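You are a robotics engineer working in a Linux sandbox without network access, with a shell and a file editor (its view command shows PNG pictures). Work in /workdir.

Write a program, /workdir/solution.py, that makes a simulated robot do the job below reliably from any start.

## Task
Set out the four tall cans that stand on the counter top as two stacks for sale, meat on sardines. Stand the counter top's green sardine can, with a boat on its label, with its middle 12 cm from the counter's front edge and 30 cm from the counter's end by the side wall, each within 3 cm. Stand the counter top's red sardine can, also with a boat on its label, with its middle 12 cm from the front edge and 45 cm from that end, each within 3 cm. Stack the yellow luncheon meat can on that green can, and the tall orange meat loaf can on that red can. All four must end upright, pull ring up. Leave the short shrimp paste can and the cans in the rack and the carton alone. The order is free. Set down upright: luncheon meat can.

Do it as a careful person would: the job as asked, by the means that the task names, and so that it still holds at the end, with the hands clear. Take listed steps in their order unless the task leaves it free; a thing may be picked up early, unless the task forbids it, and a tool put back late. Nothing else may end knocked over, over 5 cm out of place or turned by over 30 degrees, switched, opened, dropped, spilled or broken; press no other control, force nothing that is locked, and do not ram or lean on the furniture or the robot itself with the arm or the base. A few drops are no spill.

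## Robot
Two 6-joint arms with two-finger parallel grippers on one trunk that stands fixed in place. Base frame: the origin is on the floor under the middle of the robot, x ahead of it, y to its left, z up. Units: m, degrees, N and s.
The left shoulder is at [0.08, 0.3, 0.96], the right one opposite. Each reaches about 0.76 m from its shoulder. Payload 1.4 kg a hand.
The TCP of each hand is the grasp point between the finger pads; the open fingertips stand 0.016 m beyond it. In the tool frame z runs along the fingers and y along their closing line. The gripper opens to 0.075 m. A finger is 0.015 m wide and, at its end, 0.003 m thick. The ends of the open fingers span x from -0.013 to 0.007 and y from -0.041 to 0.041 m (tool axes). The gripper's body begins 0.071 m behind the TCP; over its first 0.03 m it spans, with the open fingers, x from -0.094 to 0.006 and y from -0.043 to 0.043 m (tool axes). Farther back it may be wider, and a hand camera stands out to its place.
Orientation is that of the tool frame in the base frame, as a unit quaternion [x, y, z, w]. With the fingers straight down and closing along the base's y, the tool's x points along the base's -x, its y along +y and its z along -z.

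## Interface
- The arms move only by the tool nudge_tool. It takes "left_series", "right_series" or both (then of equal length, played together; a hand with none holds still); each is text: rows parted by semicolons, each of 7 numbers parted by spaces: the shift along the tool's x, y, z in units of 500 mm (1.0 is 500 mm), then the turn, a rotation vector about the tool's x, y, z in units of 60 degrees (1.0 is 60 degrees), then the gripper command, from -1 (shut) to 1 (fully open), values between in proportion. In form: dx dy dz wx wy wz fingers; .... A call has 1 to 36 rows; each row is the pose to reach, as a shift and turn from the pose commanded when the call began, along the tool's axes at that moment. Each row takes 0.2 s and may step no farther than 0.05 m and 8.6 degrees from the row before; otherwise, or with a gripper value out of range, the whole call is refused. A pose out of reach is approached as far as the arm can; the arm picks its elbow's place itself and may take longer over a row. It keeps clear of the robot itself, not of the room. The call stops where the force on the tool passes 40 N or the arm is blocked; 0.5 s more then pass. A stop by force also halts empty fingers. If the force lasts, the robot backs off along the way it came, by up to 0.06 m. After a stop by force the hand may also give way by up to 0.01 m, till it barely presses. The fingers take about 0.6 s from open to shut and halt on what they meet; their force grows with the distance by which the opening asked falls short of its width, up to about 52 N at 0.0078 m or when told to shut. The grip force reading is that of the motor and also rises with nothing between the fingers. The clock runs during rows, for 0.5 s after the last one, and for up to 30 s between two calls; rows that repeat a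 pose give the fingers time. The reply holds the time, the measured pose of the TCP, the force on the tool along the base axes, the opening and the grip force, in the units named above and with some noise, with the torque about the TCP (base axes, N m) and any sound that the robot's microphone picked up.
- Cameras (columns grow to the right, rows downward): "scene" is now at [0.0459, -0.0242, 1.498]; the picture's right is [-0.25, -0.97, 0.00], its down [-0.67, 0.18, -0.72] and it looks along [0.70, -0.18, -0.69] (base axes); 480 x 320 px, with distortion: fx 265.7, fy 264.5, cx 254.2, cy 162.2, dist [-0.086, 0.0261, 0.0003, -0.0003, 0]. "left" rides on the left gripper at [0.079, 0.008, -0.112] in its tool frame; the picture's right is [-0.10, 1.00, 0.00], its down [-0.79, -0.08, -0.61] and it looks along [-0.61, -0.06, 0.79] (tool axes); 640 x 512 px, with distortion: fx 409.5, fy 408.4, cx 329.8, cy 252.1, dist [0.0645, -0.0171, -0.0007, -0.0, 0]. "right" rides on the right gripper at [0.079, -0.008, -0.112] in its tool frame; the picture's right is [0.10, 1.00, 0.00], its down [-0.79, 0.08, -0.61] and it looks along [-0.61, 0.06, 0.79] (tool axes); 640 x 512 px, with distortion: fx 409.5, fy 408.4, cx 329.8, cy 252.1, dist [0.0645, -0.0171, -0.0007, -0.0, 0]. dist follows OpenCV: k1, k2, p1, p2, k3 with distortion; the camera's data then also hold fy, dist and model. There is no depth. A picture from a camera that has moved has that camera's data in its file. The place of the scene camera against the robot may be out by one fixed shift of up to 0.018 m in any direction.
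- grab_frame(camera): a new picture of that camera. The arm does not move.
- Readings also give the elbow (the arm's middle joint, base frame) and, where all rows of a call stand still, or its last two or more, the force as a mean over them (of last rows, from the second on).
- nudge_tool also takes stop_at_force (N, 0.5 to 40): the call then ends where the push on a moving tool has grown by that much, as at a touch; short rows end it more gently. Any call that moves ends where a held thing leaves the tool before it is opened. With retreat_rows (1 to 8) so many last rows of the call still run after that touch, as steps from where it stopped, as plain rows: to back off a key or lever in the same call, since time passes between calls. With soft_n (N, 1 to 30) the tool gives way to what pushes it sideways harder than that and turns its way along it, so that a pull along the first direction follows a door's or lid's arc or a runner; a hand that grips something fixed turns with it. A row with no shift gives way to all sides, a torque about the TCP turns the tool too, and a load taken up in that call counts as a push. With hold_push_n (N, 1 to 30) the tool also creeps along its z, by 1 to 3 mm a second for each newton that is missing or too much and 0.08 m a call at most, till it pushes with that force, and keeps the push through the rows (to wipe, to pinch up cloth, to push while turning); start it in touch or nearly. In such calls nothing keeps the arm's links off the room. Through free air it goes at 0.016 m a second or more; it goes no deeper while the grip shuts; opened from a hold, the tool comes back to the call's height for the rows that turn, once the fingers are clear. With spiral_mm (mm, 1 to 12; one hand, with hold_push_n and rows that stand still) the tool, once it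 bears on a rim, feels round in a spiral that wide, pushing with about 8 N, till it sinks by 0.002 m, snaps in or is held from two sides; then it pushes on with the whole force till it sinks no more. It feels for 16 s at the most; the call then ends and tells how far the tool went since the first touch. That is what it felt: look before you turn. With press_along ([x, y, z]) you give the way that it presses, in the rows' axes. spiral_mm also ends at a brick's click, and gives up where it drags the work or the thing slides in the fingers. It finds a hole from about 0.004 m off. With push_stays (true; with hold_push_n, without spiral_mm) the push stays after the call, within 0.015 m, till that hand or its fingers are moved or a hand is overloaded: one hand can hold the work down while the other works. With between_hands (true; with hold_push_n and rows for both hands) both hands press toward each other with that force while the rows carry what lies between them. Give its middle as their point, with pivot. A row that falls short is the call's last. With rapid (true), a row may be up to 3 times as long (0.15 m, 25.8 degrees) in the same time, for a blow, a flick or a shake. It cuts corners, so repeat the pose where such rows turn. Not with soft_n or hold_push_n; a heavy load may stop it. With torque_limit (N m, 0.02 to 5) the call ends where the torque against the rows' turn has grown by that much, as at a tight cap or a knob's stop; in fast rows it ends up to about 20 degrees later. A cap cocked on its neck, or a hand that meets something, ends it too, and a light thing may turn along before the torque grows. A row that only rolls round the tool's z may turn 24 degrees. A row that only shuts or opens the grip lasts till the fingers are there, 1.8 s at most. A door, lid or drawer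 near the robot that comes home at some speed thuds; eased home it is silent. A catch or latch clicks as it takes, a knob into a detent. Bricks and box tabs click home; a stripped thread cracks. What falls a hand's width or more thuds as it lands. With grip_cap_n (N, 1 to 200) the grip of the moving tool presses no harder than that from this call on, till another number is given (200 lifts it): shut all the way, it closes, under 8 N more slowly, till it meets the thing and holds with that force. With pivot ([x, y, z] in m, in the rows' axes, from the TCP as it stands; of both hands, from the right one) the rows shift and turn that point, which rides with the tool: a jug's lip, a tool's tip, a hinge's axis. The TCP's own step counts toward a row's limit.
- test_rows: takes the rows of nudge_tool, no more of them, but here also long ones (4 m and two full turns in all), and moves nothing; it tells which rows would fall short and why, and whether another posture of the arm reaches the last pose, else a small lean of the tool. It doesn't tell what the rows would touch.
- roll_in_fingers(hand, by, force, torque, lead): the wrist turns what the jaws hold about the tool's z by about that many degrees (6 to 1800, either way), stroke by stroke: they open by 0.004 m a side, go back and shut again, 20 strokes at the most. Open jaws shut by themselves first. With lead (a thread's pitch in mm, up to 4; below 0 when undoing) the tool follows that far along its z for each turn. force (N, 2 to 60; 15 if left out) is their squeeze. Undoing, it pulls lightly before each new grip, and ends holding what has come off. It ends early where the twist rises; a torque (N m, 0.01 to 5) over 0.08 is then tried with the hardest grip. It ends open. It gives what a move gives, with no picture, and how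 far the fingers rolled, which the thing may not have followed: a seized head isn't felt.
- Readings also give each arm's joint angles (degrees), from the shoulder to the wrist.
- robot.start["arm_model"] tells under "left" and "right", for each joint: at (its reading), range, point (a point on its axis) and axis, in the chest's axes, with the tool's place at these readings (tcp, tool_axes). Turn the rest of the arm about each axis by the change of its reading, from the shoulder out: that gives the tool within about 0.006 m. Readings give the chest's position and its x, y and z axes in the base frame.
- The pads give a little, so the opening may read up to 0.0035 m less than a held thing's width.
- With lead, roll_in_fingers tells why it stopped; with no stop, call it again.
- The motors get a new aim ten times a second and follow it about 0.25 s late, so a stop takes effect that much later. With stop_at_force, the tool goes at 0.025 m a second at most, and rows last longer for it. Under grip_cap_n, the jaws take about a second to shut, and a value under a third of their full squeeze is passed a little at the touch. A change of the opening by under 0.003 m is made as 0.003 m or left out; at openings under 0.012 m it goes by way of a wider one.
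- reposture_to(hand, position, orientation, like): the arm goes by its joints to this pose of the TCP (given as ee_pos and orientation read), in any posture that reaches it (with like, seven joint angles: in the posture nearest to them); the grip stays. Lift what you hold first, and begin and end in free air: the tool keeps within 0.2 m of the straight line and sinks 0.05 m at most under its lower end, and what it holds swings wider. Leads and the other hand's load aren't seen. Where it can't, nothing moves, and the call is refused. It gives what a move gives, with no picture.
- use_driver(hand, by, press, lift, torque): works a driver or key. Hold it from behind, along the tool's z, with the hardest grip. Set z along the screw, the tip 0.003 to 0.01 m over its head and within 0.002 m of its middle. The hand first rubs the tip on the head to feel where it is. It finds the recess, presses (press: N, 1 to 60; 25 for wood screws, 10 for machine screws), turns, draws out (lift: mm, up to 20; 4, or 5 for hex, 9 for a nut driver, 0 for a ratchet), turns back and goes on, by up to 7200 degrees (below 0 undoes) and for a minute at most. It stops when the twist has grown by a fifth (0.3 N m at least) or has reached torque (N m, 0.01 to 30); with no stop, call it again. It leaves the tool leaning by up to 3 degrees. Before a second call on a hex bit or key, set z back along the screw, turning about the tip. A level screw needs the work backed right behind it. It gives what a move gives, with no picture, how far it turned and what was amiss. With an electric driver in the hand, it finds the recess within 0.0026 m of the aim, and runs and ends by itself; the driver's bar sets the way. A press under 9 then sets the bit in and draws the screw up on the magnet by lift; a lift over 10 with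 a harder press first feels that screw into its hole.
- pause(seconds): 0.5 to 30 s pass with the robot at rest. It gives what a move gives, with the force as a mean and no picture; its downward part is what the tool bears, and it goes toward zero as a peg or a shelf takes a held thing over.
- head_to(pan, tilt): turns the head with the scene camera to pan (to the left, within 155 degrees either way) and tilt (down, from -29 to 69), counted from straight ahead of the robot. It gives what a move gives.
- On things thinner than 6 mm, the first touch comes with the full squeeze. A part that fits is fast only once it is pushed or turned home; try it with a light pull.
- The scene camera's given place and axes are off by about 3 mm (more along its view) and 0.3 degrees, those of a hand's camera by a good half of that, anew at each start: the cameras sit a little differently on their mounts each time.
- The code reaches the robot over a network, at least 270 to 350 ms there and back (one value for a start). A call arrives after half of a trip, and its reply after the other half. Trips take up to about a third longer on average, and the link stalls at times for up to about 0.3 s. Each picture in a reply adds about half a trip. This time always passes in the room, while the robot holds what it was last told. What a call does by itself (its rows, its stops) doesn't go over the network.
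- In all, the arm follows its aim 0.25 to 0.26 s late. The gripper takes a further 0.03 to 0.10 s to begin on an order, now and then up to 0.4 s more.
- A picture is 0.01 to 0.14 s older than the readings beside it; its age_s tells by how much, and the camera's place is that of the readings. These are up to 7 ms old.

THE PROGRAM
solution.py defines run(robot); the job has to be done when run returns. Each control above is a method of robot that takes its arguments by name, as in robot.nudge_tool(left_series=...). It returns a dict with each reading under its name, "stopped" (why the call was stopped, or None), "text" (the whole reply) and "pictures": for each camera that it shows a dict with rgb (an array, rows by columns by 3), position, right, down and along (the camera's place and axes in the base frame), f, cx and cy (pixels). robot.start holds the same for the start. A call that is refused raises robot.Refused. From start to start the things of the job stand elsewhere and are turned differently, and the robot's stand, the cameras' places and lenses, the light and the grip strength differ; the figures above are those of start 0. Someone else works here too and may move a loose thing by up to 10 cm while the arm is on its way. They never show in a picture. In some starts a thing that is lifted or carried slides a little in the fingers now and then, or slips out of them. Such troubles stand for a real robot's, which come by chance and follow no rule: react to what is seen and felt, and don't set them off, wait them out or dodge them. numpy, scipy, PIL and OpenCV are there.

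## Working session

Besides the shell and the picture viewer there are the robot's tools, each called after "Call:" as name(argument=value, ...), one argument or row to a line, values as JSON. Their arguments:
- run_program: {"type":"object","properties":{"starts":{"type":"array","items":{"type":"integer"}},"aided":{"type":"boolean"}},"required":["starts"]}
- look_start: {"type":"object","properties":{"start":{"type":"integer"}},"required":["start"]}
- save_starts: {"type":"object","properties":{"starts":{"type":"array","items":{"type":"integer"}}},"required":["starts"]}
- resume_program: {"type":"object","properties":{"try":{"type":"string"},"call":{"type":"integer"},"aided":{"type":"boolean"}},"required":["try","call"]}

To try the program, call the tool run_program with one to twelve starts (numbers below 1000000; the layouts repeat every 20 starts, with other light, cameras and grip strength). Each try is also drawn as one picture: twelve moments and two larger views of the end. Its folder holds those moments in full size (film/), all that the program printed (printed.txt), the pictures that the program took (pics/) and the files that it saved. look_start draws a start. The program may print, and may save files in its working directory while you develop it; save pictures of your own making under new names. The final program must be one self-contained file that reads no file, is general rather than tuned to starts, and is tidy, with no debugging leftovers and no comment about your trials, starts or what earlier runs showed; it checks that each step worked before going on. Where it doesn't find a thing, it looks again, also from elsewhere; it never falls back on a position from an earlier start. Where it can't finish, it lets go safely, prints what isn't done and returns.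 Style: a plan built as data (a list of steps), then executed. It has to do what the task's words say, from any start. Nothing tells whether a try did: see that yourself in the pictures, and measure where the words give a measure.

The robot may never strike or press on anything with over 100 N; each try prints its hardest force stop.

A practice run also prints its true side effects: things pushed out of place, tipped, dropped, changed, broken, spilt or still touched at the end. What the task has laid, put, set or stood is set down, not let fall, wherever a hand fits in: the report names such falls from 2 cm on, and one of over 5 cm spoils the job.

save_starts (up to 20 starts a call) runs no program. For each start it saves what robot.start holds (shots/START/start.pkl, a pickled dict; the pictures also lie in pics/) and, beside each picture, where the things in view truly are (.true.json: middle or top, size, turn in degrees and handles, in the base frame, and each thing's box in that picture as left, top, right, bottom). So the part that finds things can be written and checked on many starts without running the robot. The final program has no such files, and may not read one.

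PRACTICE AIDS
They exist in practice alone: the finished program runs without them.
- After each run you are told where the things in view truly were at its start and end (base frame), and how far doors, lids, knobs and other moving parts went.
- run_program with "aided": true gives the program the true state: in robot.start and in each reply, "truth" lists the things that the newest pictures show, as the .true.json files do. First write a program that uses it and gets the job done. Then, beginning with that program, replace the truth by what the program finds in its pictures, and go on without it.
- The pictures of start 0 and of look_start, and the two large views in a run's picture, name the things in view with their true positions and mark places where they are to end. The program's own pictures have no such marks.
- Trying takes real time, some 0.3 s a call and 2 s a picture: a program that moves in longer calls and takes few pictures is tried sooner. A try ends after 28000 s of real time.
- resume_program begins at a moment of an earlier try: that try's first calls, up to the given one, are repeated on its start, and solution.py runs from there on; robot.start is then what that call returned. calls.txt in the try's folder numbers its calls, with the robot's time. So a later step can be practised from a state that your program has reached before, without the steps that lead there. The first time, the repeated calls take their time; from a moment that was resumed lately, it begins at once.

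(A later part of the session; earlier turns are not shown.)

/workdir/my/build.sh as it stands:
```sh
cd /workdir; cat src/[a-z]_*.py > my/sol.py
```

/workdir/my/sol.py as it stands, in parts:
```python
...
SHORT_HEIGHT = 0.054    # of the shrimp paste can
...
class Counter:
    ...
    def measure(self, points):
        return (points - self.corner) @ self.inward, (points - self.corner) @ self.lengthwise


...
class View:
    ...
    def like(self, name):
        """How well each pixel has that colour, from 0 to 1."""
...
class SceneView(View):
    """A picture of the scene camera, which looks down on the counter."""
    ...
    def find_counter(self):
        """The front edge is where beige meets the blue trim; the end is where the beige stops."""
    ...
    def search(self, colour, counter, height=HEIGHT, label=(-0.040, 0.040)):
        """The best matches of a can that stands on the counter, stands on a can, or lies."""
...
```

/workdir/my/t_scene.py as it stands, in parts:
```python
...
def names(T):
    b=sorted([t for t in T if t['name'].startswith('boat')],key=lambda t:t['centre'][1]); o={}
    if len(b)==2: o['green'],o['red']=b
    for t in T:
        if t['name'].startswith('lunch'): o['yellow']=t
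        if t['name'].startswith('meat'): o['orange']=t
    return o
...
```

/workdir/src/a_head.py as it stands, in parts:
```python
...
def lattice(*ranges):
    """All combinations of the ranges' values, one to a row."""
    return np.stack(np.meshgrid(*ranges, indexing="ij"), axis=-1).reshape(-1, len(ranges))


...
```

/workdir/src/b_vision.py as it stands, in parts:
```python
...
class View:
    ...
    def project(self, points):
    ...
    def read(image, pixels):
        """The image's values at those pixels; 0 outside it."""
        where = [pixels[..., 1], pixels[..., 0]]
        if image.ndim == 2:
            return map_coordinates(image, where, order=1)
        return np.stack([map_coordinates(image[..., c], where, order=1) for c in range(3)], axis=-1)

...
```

View /workdir/start0/pics/000_scene.png

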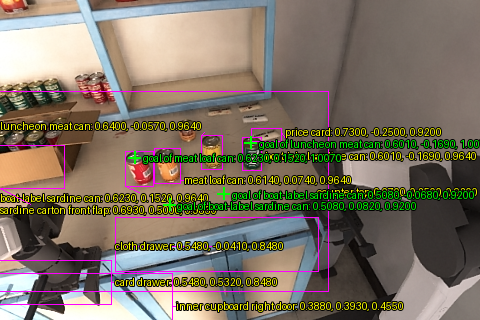

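```bash
cd /workdir && cat my/t_hand.py my/t_scene.py my/exp2.py my/lag.py; ls runs/005_start0 runs/005_start0/film; python -c "
import pickle
s=pickle.load(open('shots/0/start.pkl','rb'))
print(s.keys()); print(s['arm_model']['right'])
for t in s.get('truth',[]): print(t)
"; cat shots/0/pics/*scene.true.json | head -c 5000
```

```text
import sys,glob,time; sys.path.insert(0,'my')
from sol import *
import pickle,json
np.set_printoptions(precision=1,suppress=True,linewidth=180)
def outline(im,v,can,col,S=1):
    side=unit(np.cross(can.axis,v.position-can.centre)); f=np.cross(side,can.axis); a=np.linspace(0,2*np.pi,50)[:,None]
    def pl(P): cv2.polylines(im,[np.int32(((v.project(P)+.5)*S-.5)*16)],False,col,1,cv2.LINE_AA,4)
    for e in (can.top,can.foot): pl(e+RADIUS*(np.cos(a)*f+np.sin(a)*side))
    sn=LABEL_RADIUS/np.linalg.norm(np.cross(can.axis,v.position-can.centre))
    for s in (-1,1): pl(np.linspace(can.top,can.foot,8)+LABEL_RADIUS*(sn*f+s*np.sqrt(1-sn*sn)*side))
if __name__=='__main__':
    L=pickle.load(open('runs/004_start4/log.pkl','rb')); st=dict(L[0][1]); ims=[]; VV=[]
    pos={'green':np.array([.563,-.162,.964]),'red':np.array([.557,.152,.964]),'yellow':np.array([.58,-.035,.964]),'orange':np.array([.592,.073,.964])}
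    for tag,r in L:
        st.update(r)
        for t in r['truth']:
            n=t['name']
            if n.startswith('boat'): k=min(('green','red'),key=lambda k:np.linalg.norm(pos[k]-t['centre']))
            elif n.startswith('lunch'): k='yellow'
            elif n.startswith('meat'): k='orange'
            else: continue
            pos[k]=np.array(t['centre'])
        if ':' not in tag or 'scene' in tag or '-' not in tag: continue
        k=tag.split('-')[0]; ph=tag.split('-')[1].split(':')[0]; h=tag.split(':')[1]
        obs=(h=='left')==(k in('green','yellow'))
        if ph not in ('far','mid','pre','at','shut','over','out') and not obs: continue
        v=HandView(r['pictures'][h],np.array(st[h+'_ee_pos']),Rotation.from_quat(st[h+'_orientation']).as_matrix(),st[h+'_opening'])
        im=v.picture['rgb'][:,:,::-1].copy(); VV.append((v,k,pos[k].copy(),ph,obs)); o='%-19s'%tag; t0=time.time(); E=[]
        for kk in [k]+(['green'] if obs else []):
            c=v.locate_held(kk,Can(pos[kk]+[.003,-.003,.008],UP)) if ph in('shut','over') and not obs else v.locate(kk,Can(pos[kk]+[.008,-.01,.005],UP),0.036); can,q,sh=v.last
            o+=' %s %s tilt %s q %.2f %.2f'%(c is not None,(can.centre-pos[kk])*1000,np.degrees(can.axis[:2]),q,sh); outline(im,v,can,(255,0,255)); E.append(can.centre-pos[kk])
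        if obs: o+=' diff %s'%((E[0]-E[1])*1000)
        print(o,'%.1fs'%(time.time()-t0))
        if ph in('shut',) or (ph=='over' and k!='red') or (obs and ph in('near','down4','open')): 
            im[(v.fingers+v.body)>0]=im[(v.fingers+v.body)>0]//2+np.uint8([60,0,0]); ims.append(im[::-1,::-1][100:,110:510])
    while len(ims)%5: ims.append(ims[0]*0)
    cv2.imwrite('my/a.png',np.vstack([np.hstack(ims[i:i+5]) for i in range(0,len(ims),5)]))
import sys,glob,time; sys.path.insert(0,'my')
from sol import *
import pickle,json
np.set_printoptions(precision=1,suppress=True,linewidth=180)
def names(T):
    b=sorted([t for t in T if t['name'].startswith('boat')],key=lambda t:t['centre'][1]); o={}
    if len(b)==2: o['green'],o['red']=b
    for t in T:
        if t['name'].startswith('lunch'): o['yellow']=t
        if t['name'].startswith('meat'): o['orange']=t
    return o
if __name__=='__main__':
  for s in range(20):
    st=pickle.load(open(f'shots/{s}/start.pkl','rb')); T=json.load(open(f'shots/{s}/pics/000_scene.true.json'))['things']
    fl=[t for t in T if 'front flap' in t['name']]; ct=[t for t in T if t['name']=='counter top']
    c=np.array(ct[0]['top'][:2]) if ct else np.array(fl[0]['centre'][:2])-[0.023,0.25]
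    t0=time.time(); v=SceneView(st['pictures']['scene']); C=v.find_counter()
    if C is None: print(s,'no counter'); continue
    o='%2d %s %.1f '%(s,(C.corner[:2]-c+[0.282,0.618])*1000,np.degrees(C.inward[1]))
    for k,t in names(T).items():
        r=v.search(v.like(k),C)
        o+='|%s %3.0f %3.0f q %.2f %.2f %.2f'%(k[0],*((r[0][0].centre-t['centre']-np.r_[C.corner[:2]-c+[0.282,0.618],0])[:2]*1000),*[x[1] for x in r])
    print(o,'%.1fs'%(time.time()-t0))
UP=np.array([0,0,1.])
def hv(az): return np.array([np.cos(np.radians(az)),np.sin(np.radians(az)),0])
def run(robot):
    x=X(robot)
    T=[t for t in robot.start['truth']]
    boats=sorted([t for t in T if t['name'].startswith('boat')],key=lambda t:t['centre'][1])
    cans={'green':boats[0],'red':boats[1],'yellow':[t for t in T if t['name'].startswith('lunch')][0],'orange':[t for t in T if t['name'].startswith('meat')][0]}
    pos={k:np.array(v['centre']) for k,v in cans.items()}
    tilt={k:0 for k in cans}
    fl=[t for t in T if 'front flap' in t['name']]; ct=[t for t in T if t['name']=='counter top']
    c=np.array(ct[0]['top'][:2]) if ct else np.array(fl[0]['centre'][:2])-[0.023,0.25]
    goal={'green':np.r_[c+[-0.162,-0.318],0.964],'red':np.r_[c+[-0.162,-0.168],0.964]}
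    def upd(tag=''):
        for t in x.s['truth']:
            n=t['name']
            if n.startswith('boat'): k=min(('green','red'),key=lambda k:np.linalg.norm(pos[k]-t['centre']))
            elif n.startswith('lunch'): k='yellow'
            elif n.startswith('meat'): k='orange'
            else: continue
            if np.linalg.norm(pos[k]-t['centre'])>0.0015 or tilt[k]!=t['tilt']: print('   TRUE',tag,k,t['centre'],t['tilt'],t['foot_top_z'])
            pos[k]=np.array(t['centre']); tilt[k]=t['tilt']
    def look(h,tag,other=False,scene=True):
        x.snap(h,tag); upd(tag)
        if scene: x.snap('scene',tag); upd(tag)
        if other: x.snap('left' if h=='right' else 'right',tag); upd(tag)
    sg={'right':1,'left':-1}
    def park(h): x.move(h,[0.33,-0.30*sg[h],1.09],ori(10*sg[h],55),'park')
    try:
        for h in sg:
            p,R=x.pose(h)
            if p[2]<0.99: x.move(h,[p[0],p[1],1.0],R,'up')
            park(h)
        look('right','survey',True)
        for k,h,base in (('green','right',None),('red','left',None),('yellow','right','green'),('orange','left','red')):
            o='left' if h=='right' else 'right'
            az=sg[h]*(42 if base else 25); a=hv(az); R=ori(az,57)
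            for attempt in range(3):
                p0=pos[k].copy(); g=p0+0.016*UP
                x.move(h,g-0.13*a+0.06*UP,R,k+'-far'); look(h,k+'-far')
                if np.linalg.norm(pos[k]-p0)>0.01: continue
                x.move(h,g-0.07*a+0.055*UP,R,k+'-mid'); look(h,k+'-mid',scene=False)
                if np.linalg.norm(pos[k]-p0)>0.01: continue
                x.move(h,g-0.06*a,R,k+'-pre',hold=2); look(h,k+'-pre',scene=False)
                if np.linalg.norm(pos[k]-p0)>0.01:
                    x.move(h,g-0.06*a+0.06*UP,R,k+'-back'); continue
                break
            x.move(h,g+0.006*a,R,k+'-at',step=0.015,hold=2); look(h,k+'-at',scene=False)
            x.grip(h,-1,k+'-shut'); look(h,k+'-shut',scene=False)
            p,R=x.pose(h); off=p-pos[k]
            x.move(h,p+0.025*UP,R,k+'-lift',step=0.015); look(h,k+'-lift',scene=False)
            if x.s[h+'_opening']<0.04: print('LOST',k); return
            if base:
                x.move(h,p-0.05*a+0.10*UP,R,k+'-lift2',step=0.02); look(h,k+'-lift2',scene=False)
                t=pos[base]+0.088*UP
                ao=sg[o]*(50 if o=='left' else 55)
                x.move(o,t-hv(ao)*0.19+0.02*UP+[-0.03,0,0],ori(ao,55),'observe')
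            else:
                t=goal[k]
                x.move(h,p-0.05*a+0.025*UP,R,k+'-lift2',step=0.02); look(h,k+'-lift2',scene=False)
            if x.s[h+'_opening']<0.04: print('LOST',k); return
            x.move(h,t+off+0.02*UP,R,k+'-over',step=0.02,hold=2); look(h,k+'-over',bool(base))
            if x.s[h+'_opening']<0.04: print('LOST',k); return
            if base: t=pos[base]+0.088*UP
            p,R=x.pose(h); d=t+0.008*UP-pos[k]
            x.move(h,p+d,R,k+'-near',step=0.01,hold=2); look(h,k+'-near',bool(base),False)
            for i in range(5):
                p,R=x.pose(h)
                x.move(h,p-0.003*UP,R,k+'-down%d'%i,step=0.003,hold=2); look(o if base else h,k+'-down%d'%i,scene=False)
            x.grip(h,1,k+'-open'); look(h,k+'-open',bool(base),False)
            p,R=x.pose(h)
            x.move(h,p-0.07*a+0.02*UP,R,k+'-out',step=0.02); look(h,k+'-out',scene=False)
            x.move(h,p-0.10*a+(0.03 if base else 0.08)*UP,R,k+'-out2',step=0.02)
            park(h)
            if base: park(o)
            look(h,k+'-done')
    finally:
        x.save()
import sys; sys.path.insert(0,'my')
from kin import *
np.set_printoptions(precision=2,suppress=True,linewidth=160)
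for s in (5,8,9,3):
  L=pickle.load(open(f'runs/005_start{s}/log.pkl','rb')); st=L[0][1]
  for h in ('right','left'):
    A=Arm(st,h); pc=np.array(st[h+'_ee_pos']); Rc=Rot.from_quat(st[h+'_orientation']).as_matrix()
    qm=A.ik(pc,Rc); D=[];O=[];Ld=[];res=[];G=[]
    for tag,r in L[1:]:
        if 'cmd' in r and r['cmd'][0]==h:
            _,d,w=r['cmd']; pc=pc+Rc@d; Rc=Rc@Rot.from_rotvec(w).as_matrix()
            qj=np.radians(np.array(r[h+'_joint angles'])[A.k])
            q=A.ik(np.array(r[h+'_ee_pos']),Rot.from_quat(r[h+'_orientation']).as_matrix(),qj); qc=A.ik(pc,Rc,qj)
            if q is None or qc is None: continue
            res.append(np.degrees(q-qj))
            D.append(np.degrees(q-qm)); O.append(np.degrees(qc-q)); Ld.append(r[h+'_opening']<0.06); qm=q
            if s==5 and h=='right' and len(D)<24: print('%-14s'%tag,D[-1],O[-1])
    D=np.array(D);O=np.array(O);Ld=np.array(Ld)
    out=[]
    for j in range(6):
        m=np.abs(D[:,j])>0.4
        X=np.c_[np.ones(m.sum()),np.sign(D[m,j]),Ld[m]]
        c=np.linalg.lstsq(X,O[m,j],rcond=None)[0]; out.append(np.r_[c,np.std(X@c-O[m,j])])
    print(s,h,'ik-vs-read',np.abs(res).max(0)); print(np.array(out).T)
runs/005_start0:
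calls.txt
film
film.png
log.pkl
moves.txt
pics
printed.txt
solution.py

runs/005_start0/film:
00_0s.png
01_13s.png
02_28s.png
03_39s.png
04_53s.png
05_70s.png
06_85s.png
07_104s.png
08_119s.png
09_133s.png
10_156s.png
11_157s.png
dict_keys(['stopped', 'text', 'time_s', 'left_ee_pos', 'left_orientation', 'left_contact_force', 'left_ft_torque', 'left_opening', 'left_grip_force', 'left_joint angles', 'left_elbow', 'right_ee_pos', 'right_orientation', 'right_contact_force', 'right_ft_torque', 'right_opening', 'right_grip_force', 'right_joint angles', 'right_elbow', 'chest position', 'chest axes', 'head pan, tilt', 'pictures', 'arm_model'])
{'at': [-0.24, 7.92, 0.0, 118.35, 53.43, 90.33, -0.27], 'range': [[-148.0, 173.0], [-88.0, 118.0], [0.0, 0.0], [2.0, 175.0], [-88.0, 88.0], [2.0, 178.0], [-118.0, 118.0]], 'point': [[0.06, -0.3, -0.0409], [0.08, -0.3001, 0.0], [0.08, -0.3001, 0.0], [0.1164, -0.3002, 0.2615], [0.3494, -0.3012, 0.1649], [0.3893, -0.3014, 0.0911], [0.35, -0.3014, 0.0556]], 'axis': [[0.0, 0.0, 1.0], [0.0042, 1.0, 0.0], [0.0, 0.0, 0.0], [0.0042, 1.0, 0.0], [0.0042, 1.0, 0.0], [-1.0, 0.0042, -0.0053], [0.0052, -0.0058, -1.0]], 'slides': [False, False, False, False, False, False, False], 'tcp': [0.3067, -0.3022, -0.0756], 'tool_axes': [[-1.0, -0.0005, -0.0052], [-0.0004, 1.0, -0.0058], [0.0052, -0.0058, -1.0]]}
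{"time_s": 0.0, "things": [{"name": "boat-label sardine can", "centre": [0.601, -0.169, 0.964], "size": [0.054, 0.054, 0.088], "yaw": 29.0, "tilt": 0, "foot_top_z": [0.92, 1.007], "box": [242, 137, 261, 170]}, {"name": "counter top", "top": [0.67, 0.25, 0.92], "size": [1.2, 0.54], "yaw": -90.0, "box": [-2, 91, 328, 291]}, {"name": "boat-label sardine can", "centre": [0.623, 0.152, 0.964], "size": [0.054, 0.054, 0.088], "yaw": -160.0, "tilt": 0, "foot_top_z": [0.92, 1.007], "box": [125, 151, 153, 186]}, {"name": "luncheon meat can", "centre": [0.64, -0.057, 0.964], "size": [0.054, 0.054, 0.088], "yaw": 127.0, "tilt": 0, "foot_top_z": [0.92, 1.007], "box": [201, 135, 222, 169]}, {"name": "meat loaf can", "centre": [0.614, 0.074, 0.964], "size": [0.054, 0.054, 0.088], "yaw": -172.0, "tilt": 0, "foot_top_z": [0.92, 1.007], "box": [154, 148, 180, 183]}, {"name": "card drawer", "centre": [0.548, 0.532, 0.848], "handles": [[0.373, 0.533, 0.866]], "moves": "slides", "axis": [-1.0, 0.0, 0.0], "now": 0.0, "shut_open": [0.0, 0.28], "box": [-2, 260, 111, 304]}, {"name": "cloth drawer", "centre": [0.548, -0.041, 0.848], "handles": [[0.373, -0.04, 0.866]], "moves": "slides", "axis": [-1.0, 0.0, 0.0], "now": 0.0, "shut_open": [0.0, 0.28], "box": [115, 217, 318, 271]}, {"name": "price card", "centre": [0.73, -0.25, 0.92], "size": [0.09, 0.05, 0.0], "yaw": -82.0, "tilt": 0, "foot_top_z": [0.92, 0.92], "box": [251, 128, 281, 141]}, {"name": "sardine carton front flap", "centre": [0.693, 0.5, 0.983], "handles": [[0.679, 0.5, 0.947]], "moves": "turns", "axis": [0.0, -1.0, 0.0], "pivot": [0.711, 0.5, 1.026], "now": 248.0, "shut_open": [0.0, 252.0], "box": [-3, 145, 64, 188]}, {"name": "inner cupboard right door", "centre": [0.388, 0.393, 0.455], "handles": [[0.349, 0.511, 0.66]], "moves": "turns",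 "axis": [0.0, 0.0, 1.0], "pivot": [0.379, 0.253, 0.0], "now": 0.0, "shut_open": [0.0, 100.0], "box": [-1, 273, 172, 336]}]}
```

View /workdir/runs/005_start0/film.png

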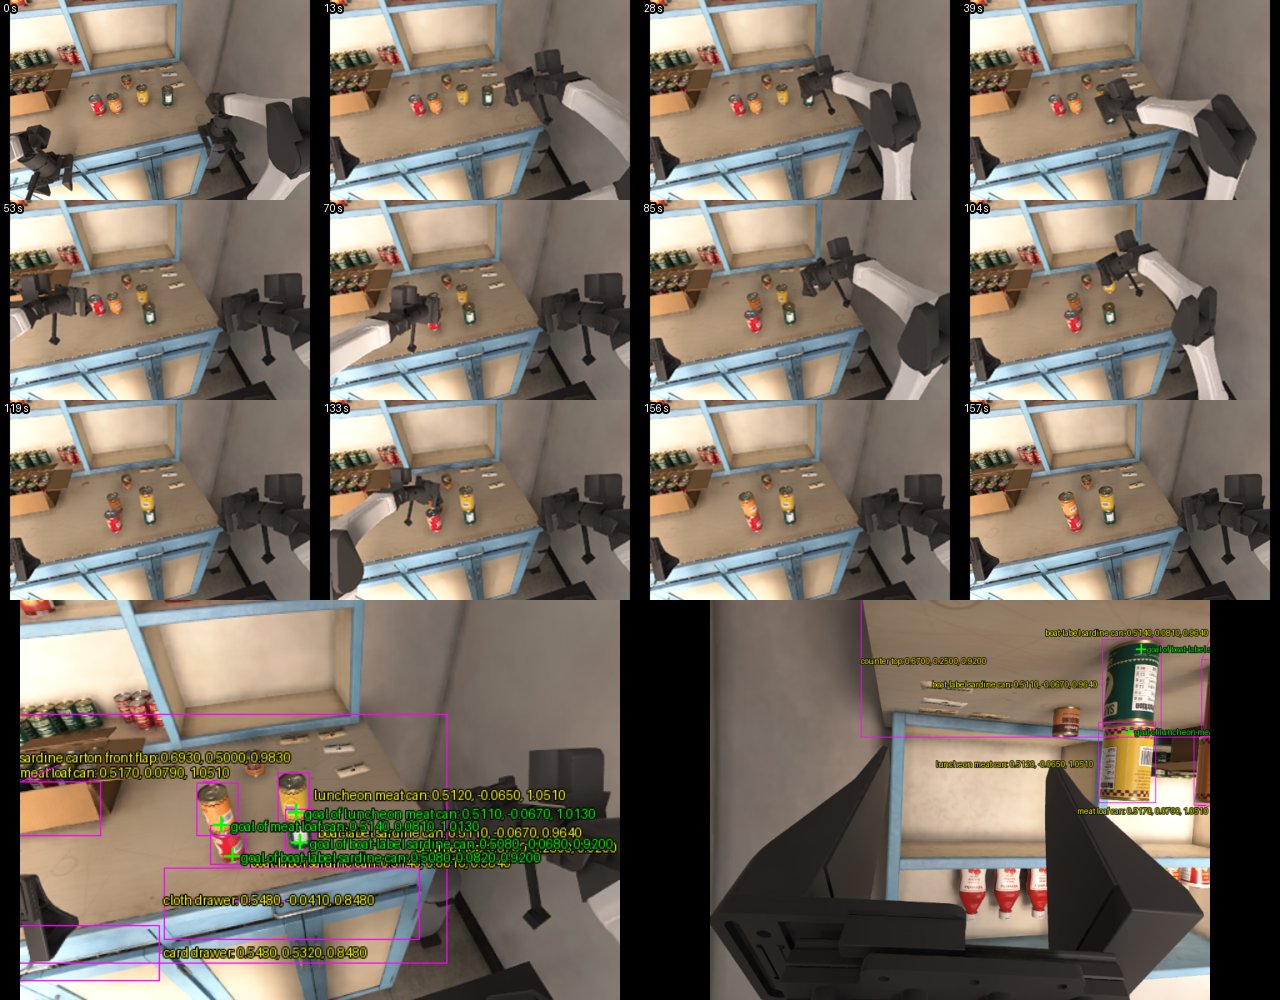

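View /workdir/my/a.png

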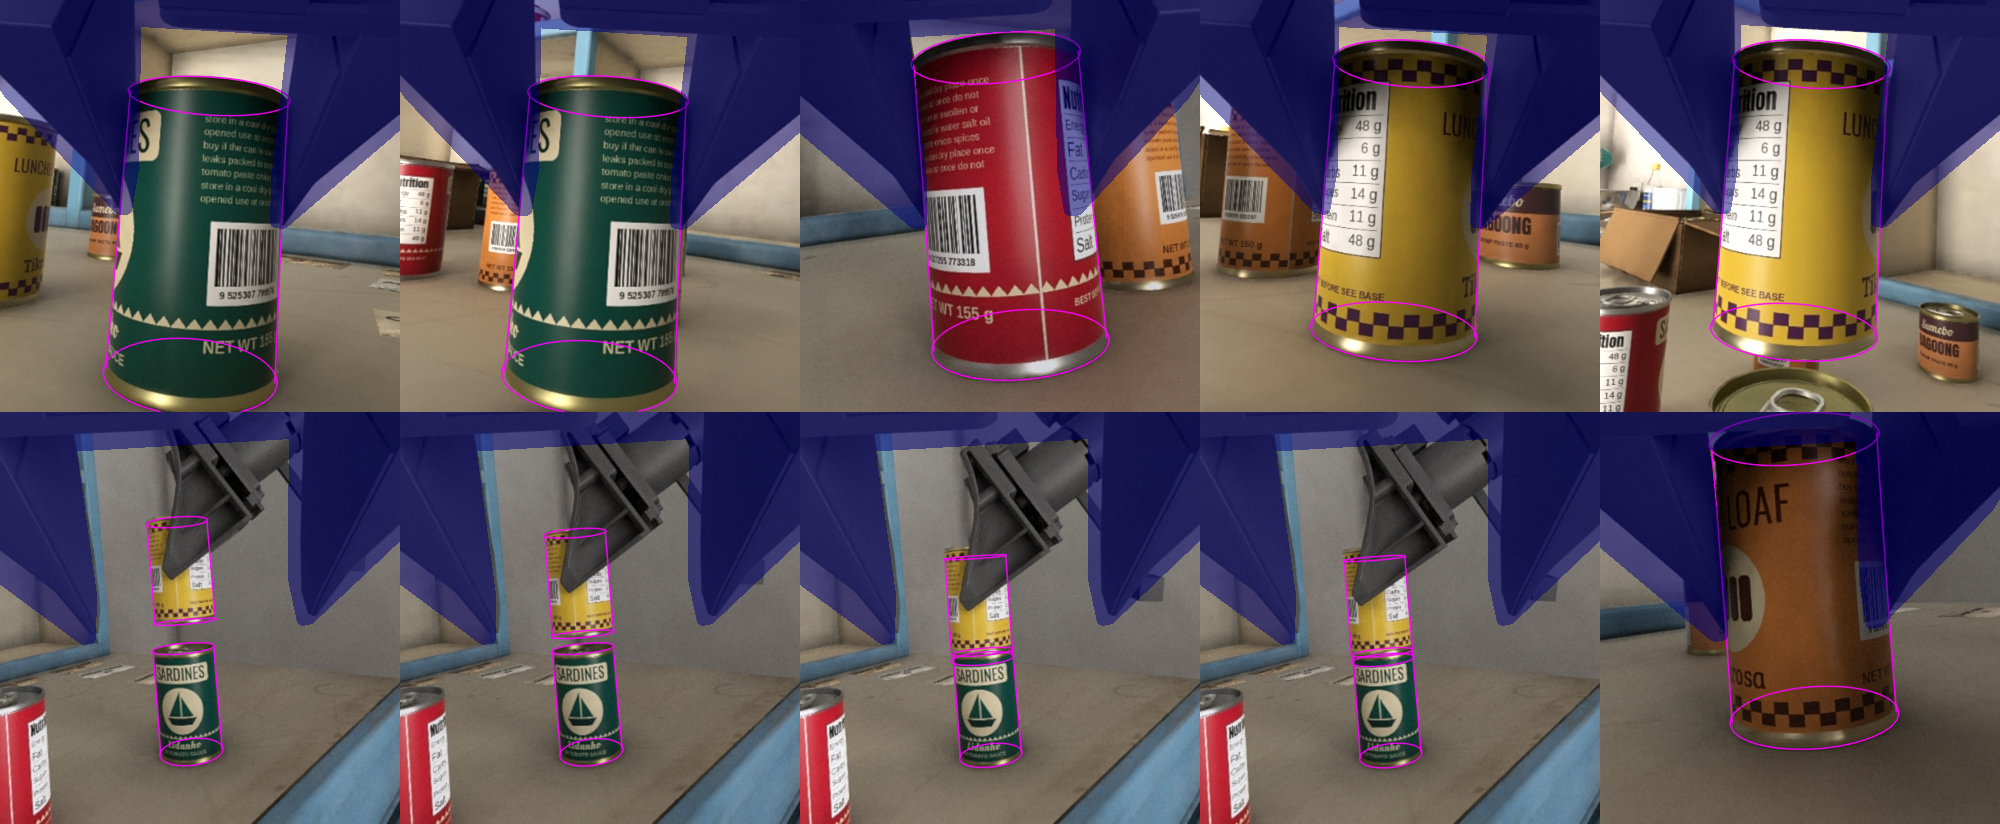

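```bash
cd /workdir && sh my/build.sh && python my/t_scene.py && python my/lag.py | head -60
```

```text
 0 [16.9 -0.5] 0.1 |g   0   2 q 1.31 0.87 1.02|r   0   8 q 1.31 0.88 1.02|y   1   5 q 1.28 0.85 1.09|o   0   7 q 1.38 0.91 1.07 0.8s
 1 [-11.1   3.5] 0.1 |g   0  -1 q 1.01 0.66 0.66|r  -2   1 q 1.06 0.68 0.82|y  -1  -0 q 1.20 0.80 1.00|o  -2  -0 q 1.28 0.84 0.95 0.7s
 2 [16.4 -4.4] 0.3 |g   1   2 q 1.20 0.77 0.93|r  -2   5 q 1.13 0.81 0.84|y  -1   4 q 1.26 0.89 1.04|o  -2   4 q 1.16 0.75 0.85 0.7s
 3 [-2.8 11.8] -0.1 |g   2  -0 q 1.16 0.73 0.89|r   2   2 q 1.10 0.71 0.84|y   2   1 q 1.21 0.76 0.98|o   0   1 q 1.29 0.84 1.07 0.7s
 4 [-3.6 -5.2] 0.3 |g  -1   2 q 1.02 0.68 0.75|r  -4   4 q 1.25 0.89 0.94|y  -3   3 q 1.34 0.85 1.02|o  -3   4 q 1.39 0.94 1.10 0.7s
 5 [11.2  6.8] 0.1 |g  -1  -2 q 1.07 0.69 0.83|r  -2  -0 q 1.13 0.77 0.89|y  -0  -1 q 1.17 0.77 0.93|o  -3  -1 q 1.24 0.83 1.02 0.7s
 6 [ 1.7 11.1] -0.1 |g   5   1 q 0.99 0.64 0.72|r   3   7 q 0.98 0.61 0.77|y   4   4 q 1.23 0.77 0.99|o   3   6 q 1.13 0.73 0.78 0.7s
 7 [-8.   1.2] -0.1 |g  -1  -3 q 1.21 0.83 0.95|r   0  -1 q 1.30 0.82 0.94|y  -0  -3 q 1.26 0.84 0.95|o   0  -2 q 1.27 0.82 0.77 0.7s
 8 [-5.2  6.6] 0.3 |g  -1   0 q 1.17 0.74 0.86|r  -3   1 q 1.18 0.80 0.92|y  -2   1 q 1.29 0.92 1.02|o  -2   0 q 1.29 0.85 0.97 0.7s
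 9 [-0.1 -8.9] 0.2 |g   2   2 q 1.00 0.70 0.75|r   0   6 q 1.09 0.70 0.78|y   2   5 q 1.16 0.73 0.90|o   2   6 q 1.16 0.76 0.86 0.7s
10 [  6.2 -17.1] 0.3 |g   1   2 q 1.10 0.73 0.84|r  -3   5 q 1.30 0.87 0.99|y  -0   3 q 1.22 0.80 0.93|o  -3   4 q 1.32 0.89 1.04 0.7s
11 [12.6  8.7] 0.1 |g  -1  -0 q 1.20 0.77 0.94|r  -2   2 q 1.21 0.81 0.93|y  -2   2 q 1.14 0.78 0.87|o  -2   2 q 1.34 0.88 1.10 0.7s
12 [20.8 -3.8] -0.4 |g   3  -1 q 1.23 0.80 0.96|r   4   5 q 1.15 0.80 0.82|y   4   1 q 1.23 0.79 0.98|o   4   2 q 1.33 0.91 1.07 0.8s
13 [ 2.2 -8.9] 0.5 |g  -1   0 q 1.23 0.79 0.92|r  -4   4 q 1.20 0.75 0.85|y  -2   1 q 1.09 0.79 0.84|o  -4   3 q 1.27 0.85 0.95 0.7s
14 [-4.   1.9] -0.1 |g  -0  -1 q 1.19 0.74 0.87|r  -0   1 q 1.36 0.87 1.08|y   0  -1 q 1.34 0.91 1.09|o  -1   1 q 1.30 0.87 1.04 0.7s
15 [22.5  5.8] 0.1 |g   7  -0 q 1.03 0.70 0.80|r   1   5 q 1.13 0.71 0.89|y   2   3 q 1.25 0.78 0.97|o   1   3 q 1.27 0.89 0.94 0.7s
16 [18.8 67.2] 0.5 |g   4 -76 q 0.82 0.52 0.58|r   0 -69 q 1.00 0.69 0.72|y   3 -72 q 1.21 0.89 0.92|o   0 -70 q 1.10 0.76 0.80 0.7s
17 [-7. -6.] -0.2 |g   4  -0 q 1.14 0.77 0.85|r   4   7 q 1.26 0.87 0.93|y   4   2 q 1.28 0.90 0.96|o   4   6 q 1.30 0.87 0.99 0.7s
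18 [-5.5  7.9] 0.0 |g   3   2 q 0.98 0.66 0.74|r  -0   6 q 0.97 0.65 0.80|y   3   3 q 1.15 0.75 0.98|o   1   4 q 1.19 0.77 0.97 0.7s
19 [ 5.4 13.2] 0.1 |g  -1  -1 q 1.12 0.72 0.86|r  -3   1 q 1.16 0.72 0.87|y  -3  -0 q 1.35 0.86 1.06|o  -2   0 q 1.20 0.74 0.88 0.7s
park           [ 28.31 -40.69  28.36 -40.79 -14.34  25.69] [ 0.1  -0.34  0.47 -0.37  0.17 -0.12]
green-d190     [ 20.39  21.05  -4.08 -19.18   4.97   3.33] [-0.07  0.01 -0.32 -0.56 -0.7  -0.19]
green-d150     [ 1.11  6.91 -0.99 -6.75 -0.28  0.32] [ 0.25  0.2  -0.24 -0.85  0.    0.38]
green-d110     [ 1.34  7.57 -1.3  -6.46  1.18  1.11] [ 0.31  0.3  -0.39 -0.74  0.44  0.44]
green-d80      [ 0.93  5.78 -2.13 -3.58  1.08  0.62] [ 0.14  0.43 -0.36 -0.95  0.38  0.28]
green-d50      [ 0.4   5.98 -2.49 -3.84  0.65  0.04] [ 0.22  0.57 -0.63 -0.58  0.21  0.43]
green-d25      [ 0.61  5.08 -2.89 -2.25  0.31  0.45] [ 0.18  0.68 -0.86 -0.19  0.12  0.41]
green-d0       [ 0.38  5.44 -4.05 -1.04  0.09  0.08] [ 0.19  0.47 -0.44 -0.5   0.3   0.55]
green-d0       [ 0.03  0.03 -0.04 -0.54  0.08  0.51] [ 0.18  0.23  0.12 -0.38  0.42  0.19]
green-lift     [ 0.07 -0.17 -3.83  7.22  0.24  0.2 ] [ 0.11 -1.08 -1.07 -1.09  0.19  0.  ]
green-lift     [-0.07 -0.52 -1.88  0.19  0.01 -0.04] [ 0.19 -1.83 -0.46 -1.88  0.2   0.02]
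green-lift2    [ -0.56 -11.81  13.07  -2.49  -0.08  -0.03] [-0.22 -1.23  0.26 -2.85 -0.64 -0.43]
green-over     [14.97 -0.83  3.42 -2.69 12.07  6.48] [ 0.08 -0.97 -0.16 -2.36  0.21  0.19]
green-near     [ 0.49  0.06  1.17 -2.17  0.44  0.2 ] [ 0.22 -0.05  0.14 -2.61  0.33  0.3 ]
green-near     [ 0.22  0.99  2.45 -3.43  0.19  0.12] [ 0.23 -0.03  0.12 -2.61  0.34  0.3 ]
green-near     [ 0.02  0.04  0.7  -0.81 -0.14 -0.06] [ 0.3  -0.    0.06 -2.51  0.57  0.4 ]
green-near     [-0.05  0.19  0.94 -1.96  0.02  0.05] [ 0.2   0.17  0.13 -1.93  0.42  0.29]
green-out      [  2.61 -22.76   6.91  13.9    2.3    1.22] [ 0.27 -0.39  0.58  0.31  0.45  0.37]
park           [-42.46 -23.93  -4.1   36.07 -22.02 -14.46] [-0.32  0.   -0.14  0.13 -0.53 -0.24]
yellow-d190    [ 22.55  37.04 -17.63 -19.7   -8.45  -4.75] [ 0.04  0.43 -0.95  0.13 -0.48 -0.43]
yellow-d150    [ 2.36  6.78 -2.56 -4.82  0.94  0.39] [ 0.24  0.45 -0.9  -0.29  0.35  0.26]
yellow-d110    [ 2.15  6.9  -2.91 -4.67  2.44  1.89] [ 0.28  0.45 -0.7  -0.56  0.4   0.26]
yellow-d80     [ 1.5   5.33 -3.1  -2.48  1.18  0.8 ] [ 0.2   0.53 -0.29 -1.12  0.38  0.29]
5 right ik-vs-read [0.14 0.12 0.23 0.2  0.23 0.11]
[[-0.02  0.1  -0.06 -0.1  -0.09 -0.01]
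 [ 0.19  0.42  0.48  0.55  0.38  0.25]
 [ 0.06 -0.92 -0.38 -1.69 -0.07 -0.03]
 [ 0.17  0.23  0.26  0.33  0.28  0.24]]
5 left ik-vs-read [0.13 0.16 0.23 0.28 0.17 0.19]
[[-0.2  -0.52  0.87 -0.73 -0.31  0.07]
 [ 0.38  0.92  0.88 -0.1   0.28  0.2 ]
 [ 0.19  0.09 -1.47 -1.37  0.06 -0.07]
 [ 0.34  0.83  1.4   1.14  0.61  0.17]]
8 right ik-vs-read [0.12 0.14 0.16 0.21 0.16 0.13]
[[-0.03  0.12 -0.23  0.18 -0.11 -0.07]
 [ 0.19  0.48  0.49  0.64  0.3   0.29]
 [ 0.07 -0.75 -0.38 -1.86  0.08  0.09]
 [ 0.12  0.18  0.27  0.29  0.35  0.21]]
8 left ik-vs-read [0.11 0.11 0.19 0.2  0.17 0.11]
[[ 0.07  0.19 -0.25  0.02  0.04  0.01]
 [ 0.17  0.5   0.45  0.43  0.31  0.26]
 [-0.05 -0.73 -0.4  -1.64 -0.06 -0.05]
 [ 0.1   0.3   0.25  0.24  0.22  0.13]]
9 right ik-vs-read [0.15 0.1  0.17 0.22 0.16 0.16]
[[ 0.09 -0.04 -0.09  0.07 -0.08  0.16]
 [ 0.03  0.44  0.35  0.43  0.18  0.16]
 [-0.07 -0.89 -0.17 -1.87  0.13 -0.09]
 [ 0.19  0.32  0.35  0.31  0.36  0.14]]
9 left ik-vs-read [0.08 0.11 0.18 0.19 0.22 0.12]
[[ 0.04  0.15 -0.05  0.01 -0.03  0.02]
 [ 0.08  0.41  0.42  0.43  0.39  0.3 ]
 [-0.07 -0.88 -0.31 -1.79 -0.12 -0.13]
 [ 0.22  0.37  0.35  0.29  0.23  0.2 ]]
3 right ik-vs-read [0.11 0.12 0.24 0.22 0.17 0.11]
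[[-0.09  0.18 -0.2  -0.05 -0.1   0.04]
 [ 0.16  0.49  0.59  0.37  0.3   0.26]
 [ 0.08 -1.03 -0.28 -1.75  0.01 -0.04]
 [ 0.14  0.22  0.22  0.28  0.21  0.16]]
3 left ik-vs-read [0.12 0.15 0.21 0.21 0.24 0.12]
[[-0.05  0.03 -0.02  0.05 -0.02  0.05]
```

```bash
cd /workdir && cat > my/t_end.py <<'EOF'
import sys,glob,time; sys.path.insert(0,'my')
from sol import *
from t_scene import names
import pickle,json
np.set_printoptions(precision=0,suppress=True,linewidth=180)
for d in sorted(glob.glob('runs/005_*')):
    L=pickle.load(open(d+'/log.pkl','rb'))
    for tag,r in L:
        if tag!='end:scene': continue
        T=r['truth']; ct=[t for t in T if t['name']=='counter top']; c=np.array(ct[0]['top'][:2])
        v=SceneView(r['pictures']['scene']); C=v.find_counter()
        if C is None: print(d,'no counter'); continue
        sh=np.r_[C.corner[:2]-c+[0.282,0.618],0]
        o='%s %s '%(d[9:],sh[:2]*1000)
        for k,t in names(T).items():
            res=v.search(v.like(k),C); b=res[int(t['centre'][2]>1)]
            o+='|%s %3.0f %3.0f q %.2f %.2f %.2f'%(k[0],*((b[0].centre-t['centre']-sh)[:2]*1000),*[x[1] for x in res])
        print(o)
        # what is left when the true can is blanked
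        o='    blank'
        for k,t in names(T).items():
            col=v.like(k).copy(); x0,y0,x1,y1=t['box']; col[max(y0-2,0):y1+2,max(x0-2,0):x1+2]=0
            res=v.search(col,C); o+='|%s %.2f %.2f %.2f'%(k[0],*[x[1] for x in res])
            if k=='orange':
                res=v.search(col,C,SHORT_HEIGHT,(-0.024,0.006)); o+=' shrimp %s %.2f'%(np.array(C.measure(res[0][0].centre))*1000,res[0][1])
        print(o)
EOF
python my/t_end.py; grep -h TRUE runs/005_start3/printed.txt runs/005_start7/printed.txt | head -20; grep TRUE runs/003_start1/printed.txt | head -5; python -c "import scipy,numpy,cv2,sys;print(scipy.__version__,numpy.__version__,cv2.__version__,sys.version)"
```

```text
start0 [17. -1.] |g  -1   5 q 1.19 0.90 0.99|r  -2   6 q 1.23 0.94 0.97|y   1   5 q 0.99 1.30 1.00|o  -0   9 q 1.03 1.31 1.09
   TRUE open yellow [0.574 0.001 0.964] -> [0.524, -0.079, 0.964] 0
   TRUE red-d110 red [0.527 0.131 0.964] -> [0.492, 0.086, 0.964] 0
   TRUE back red [0.492 0.086 0.964] -> [0.483, 0.075, 0.964] 0
1.16.1 2.3.5 4.12.0 3.13.15 (main, Aug  5 2026, 12:25:43) [GCC 15.3.0]Traceback (most recent call last):
  File "/workdir/my/t_end.py", line 22, in <module>
    col=v.like(k).copy(); x0,y0,x1,y1=t['box']; col[max(y0-2,0):y1+2,max(x0-2,0):x1+2]=0
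                                      ~^^^^^^^
KeyError: 'box'
```

```bash
cd /workdir && python - <<'EOF'
import re
s=open('my/t_end.py').read()
s=s.replace("x0,y0,x1,y1=t['box']","P=v.project(np.array(t['centre'])+sh+lattice([-.027,.027],[-.027,.027],[-.044,.044])); x0,y0=P.min(0).astype(int); x1,y1=P.max(0).astype(int)")
open('my/t_end.py','w').write(s)
EOF
python my/t_end.py
```

```text
start0 [17. -1.] |g  -1   5 q 1.19 0.90 0.99|r  -2   6 q 1.23 0.94 0.97|y   1   5 q 0.99 1.30 1.00|o  -0   9 q 1.03 1.31 1.09
    blank|g 0.00 0.10 0.00|r 0.08 0.55 0.27|y 0.33 0.21 0.34|o 0.55 0.74 0.87 shrimp [406. 383.] 1.16
start10 [  6. -17.] |g   5   3 q 0.90 0.64 0.68|r   4   6 q 1.14 0.86 0.90|y  -1   3 q 1.02 1.24 0.91|o  -3   4 q 1.06 1.29 1.04
    blank|g 0.00 0.12 0.00|r 0.08 0.19 0.28|y -0.00 0.06 0.06|o 0.57 0.54 0.79 shrimp [406. 380.] 1.20
start2 [16. -6.] |g   4   4 q 0.98 0.77 0.76|r  -2   6 q 1.09 0.79 0.73|y  -3   4 q 0.88 1.26 0.93|o  -4   7 q 1.02 1.12 1.08
    blank|g 0.00 0.04 0.05|r 0.11 0.43 0.27|y 0.00 0.06 0.09|o 0.53 0.46 0.74 shrimp [405. 382.] 1.19
start3 [-3. 12.] |g   6   0 q 1.01 0.69 0.76|r   3   1 q 0.94 0.70 0.74|y   1   1 q 1.05 1.26 1.12|o   1   1 q 0.98 1.31 1.01
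    blank|g 0.00 0.05 -0.00|r 0.03 0.26 0.20|y 0.02 0.05 0.05|o 0.53 0.60 0.83 shrimp [405. 380.] 1.24
start5 [10.  7.] |g   0  -3 q 0.95 0.74 0.74|r   1   0 q 1.01 0.75 0.78|y  -1  -1 q 1.00 1.22 1.11|o  -4  -1 q 1.06 1.29 1.14
    blank|g 0.44 0.05 0.32|r 0.06 0.72 0.25|y 0.00 0.02 0.03|o 0.52 0.51 0.77 shrimp [401. 377.] 1.20
start7 [-9.  2.] |g   1  -2 q 1.15 0.78 0.84|r   7  -1 q 1.05 0.81 0.80|y  -1  -4 q 0.98 1.28 0.94|o   1  -3 q 0.97 1.27 0.96
    blank|g 0.00 0.13 0.00|r 0.20 0.24 0.32|y 0.04 0.08 0.18|o 0.61 0.49 0.79 shrimp [403. 377.] 1.26
start8 [-5.  6.] |g   3  -2 q 0.95 0.69 0.78|r  -2   1 q 1.16 0.87 0.84|y  -3  -1 q 0.96 1.28 0.95|o  -4  -1 q 1.03 1.27 1.05
    blank|g 0.00 0.17 0.00|r 0.13 0.20 0.30|y 0.07 0.06 0.15|o 0.65 0.59 0.83 shrimp [403. 377.] 1.24
start9 [-0. -9.] |g   2   4 q 0.87 0.65 0.69|r   1   7 q 0.99 0.73 0.75|y  -2   4 q 1.08 1.17 1.01|o  -3   6 q 1.02 1.16 1.01
    blank|g 0.00 0.03 0.00|r 0.12 0.16 0.28|y -0.00 0.02 0.07|o 0.59 0.52 0.80 shrimp [409. 381.] 1.17
```

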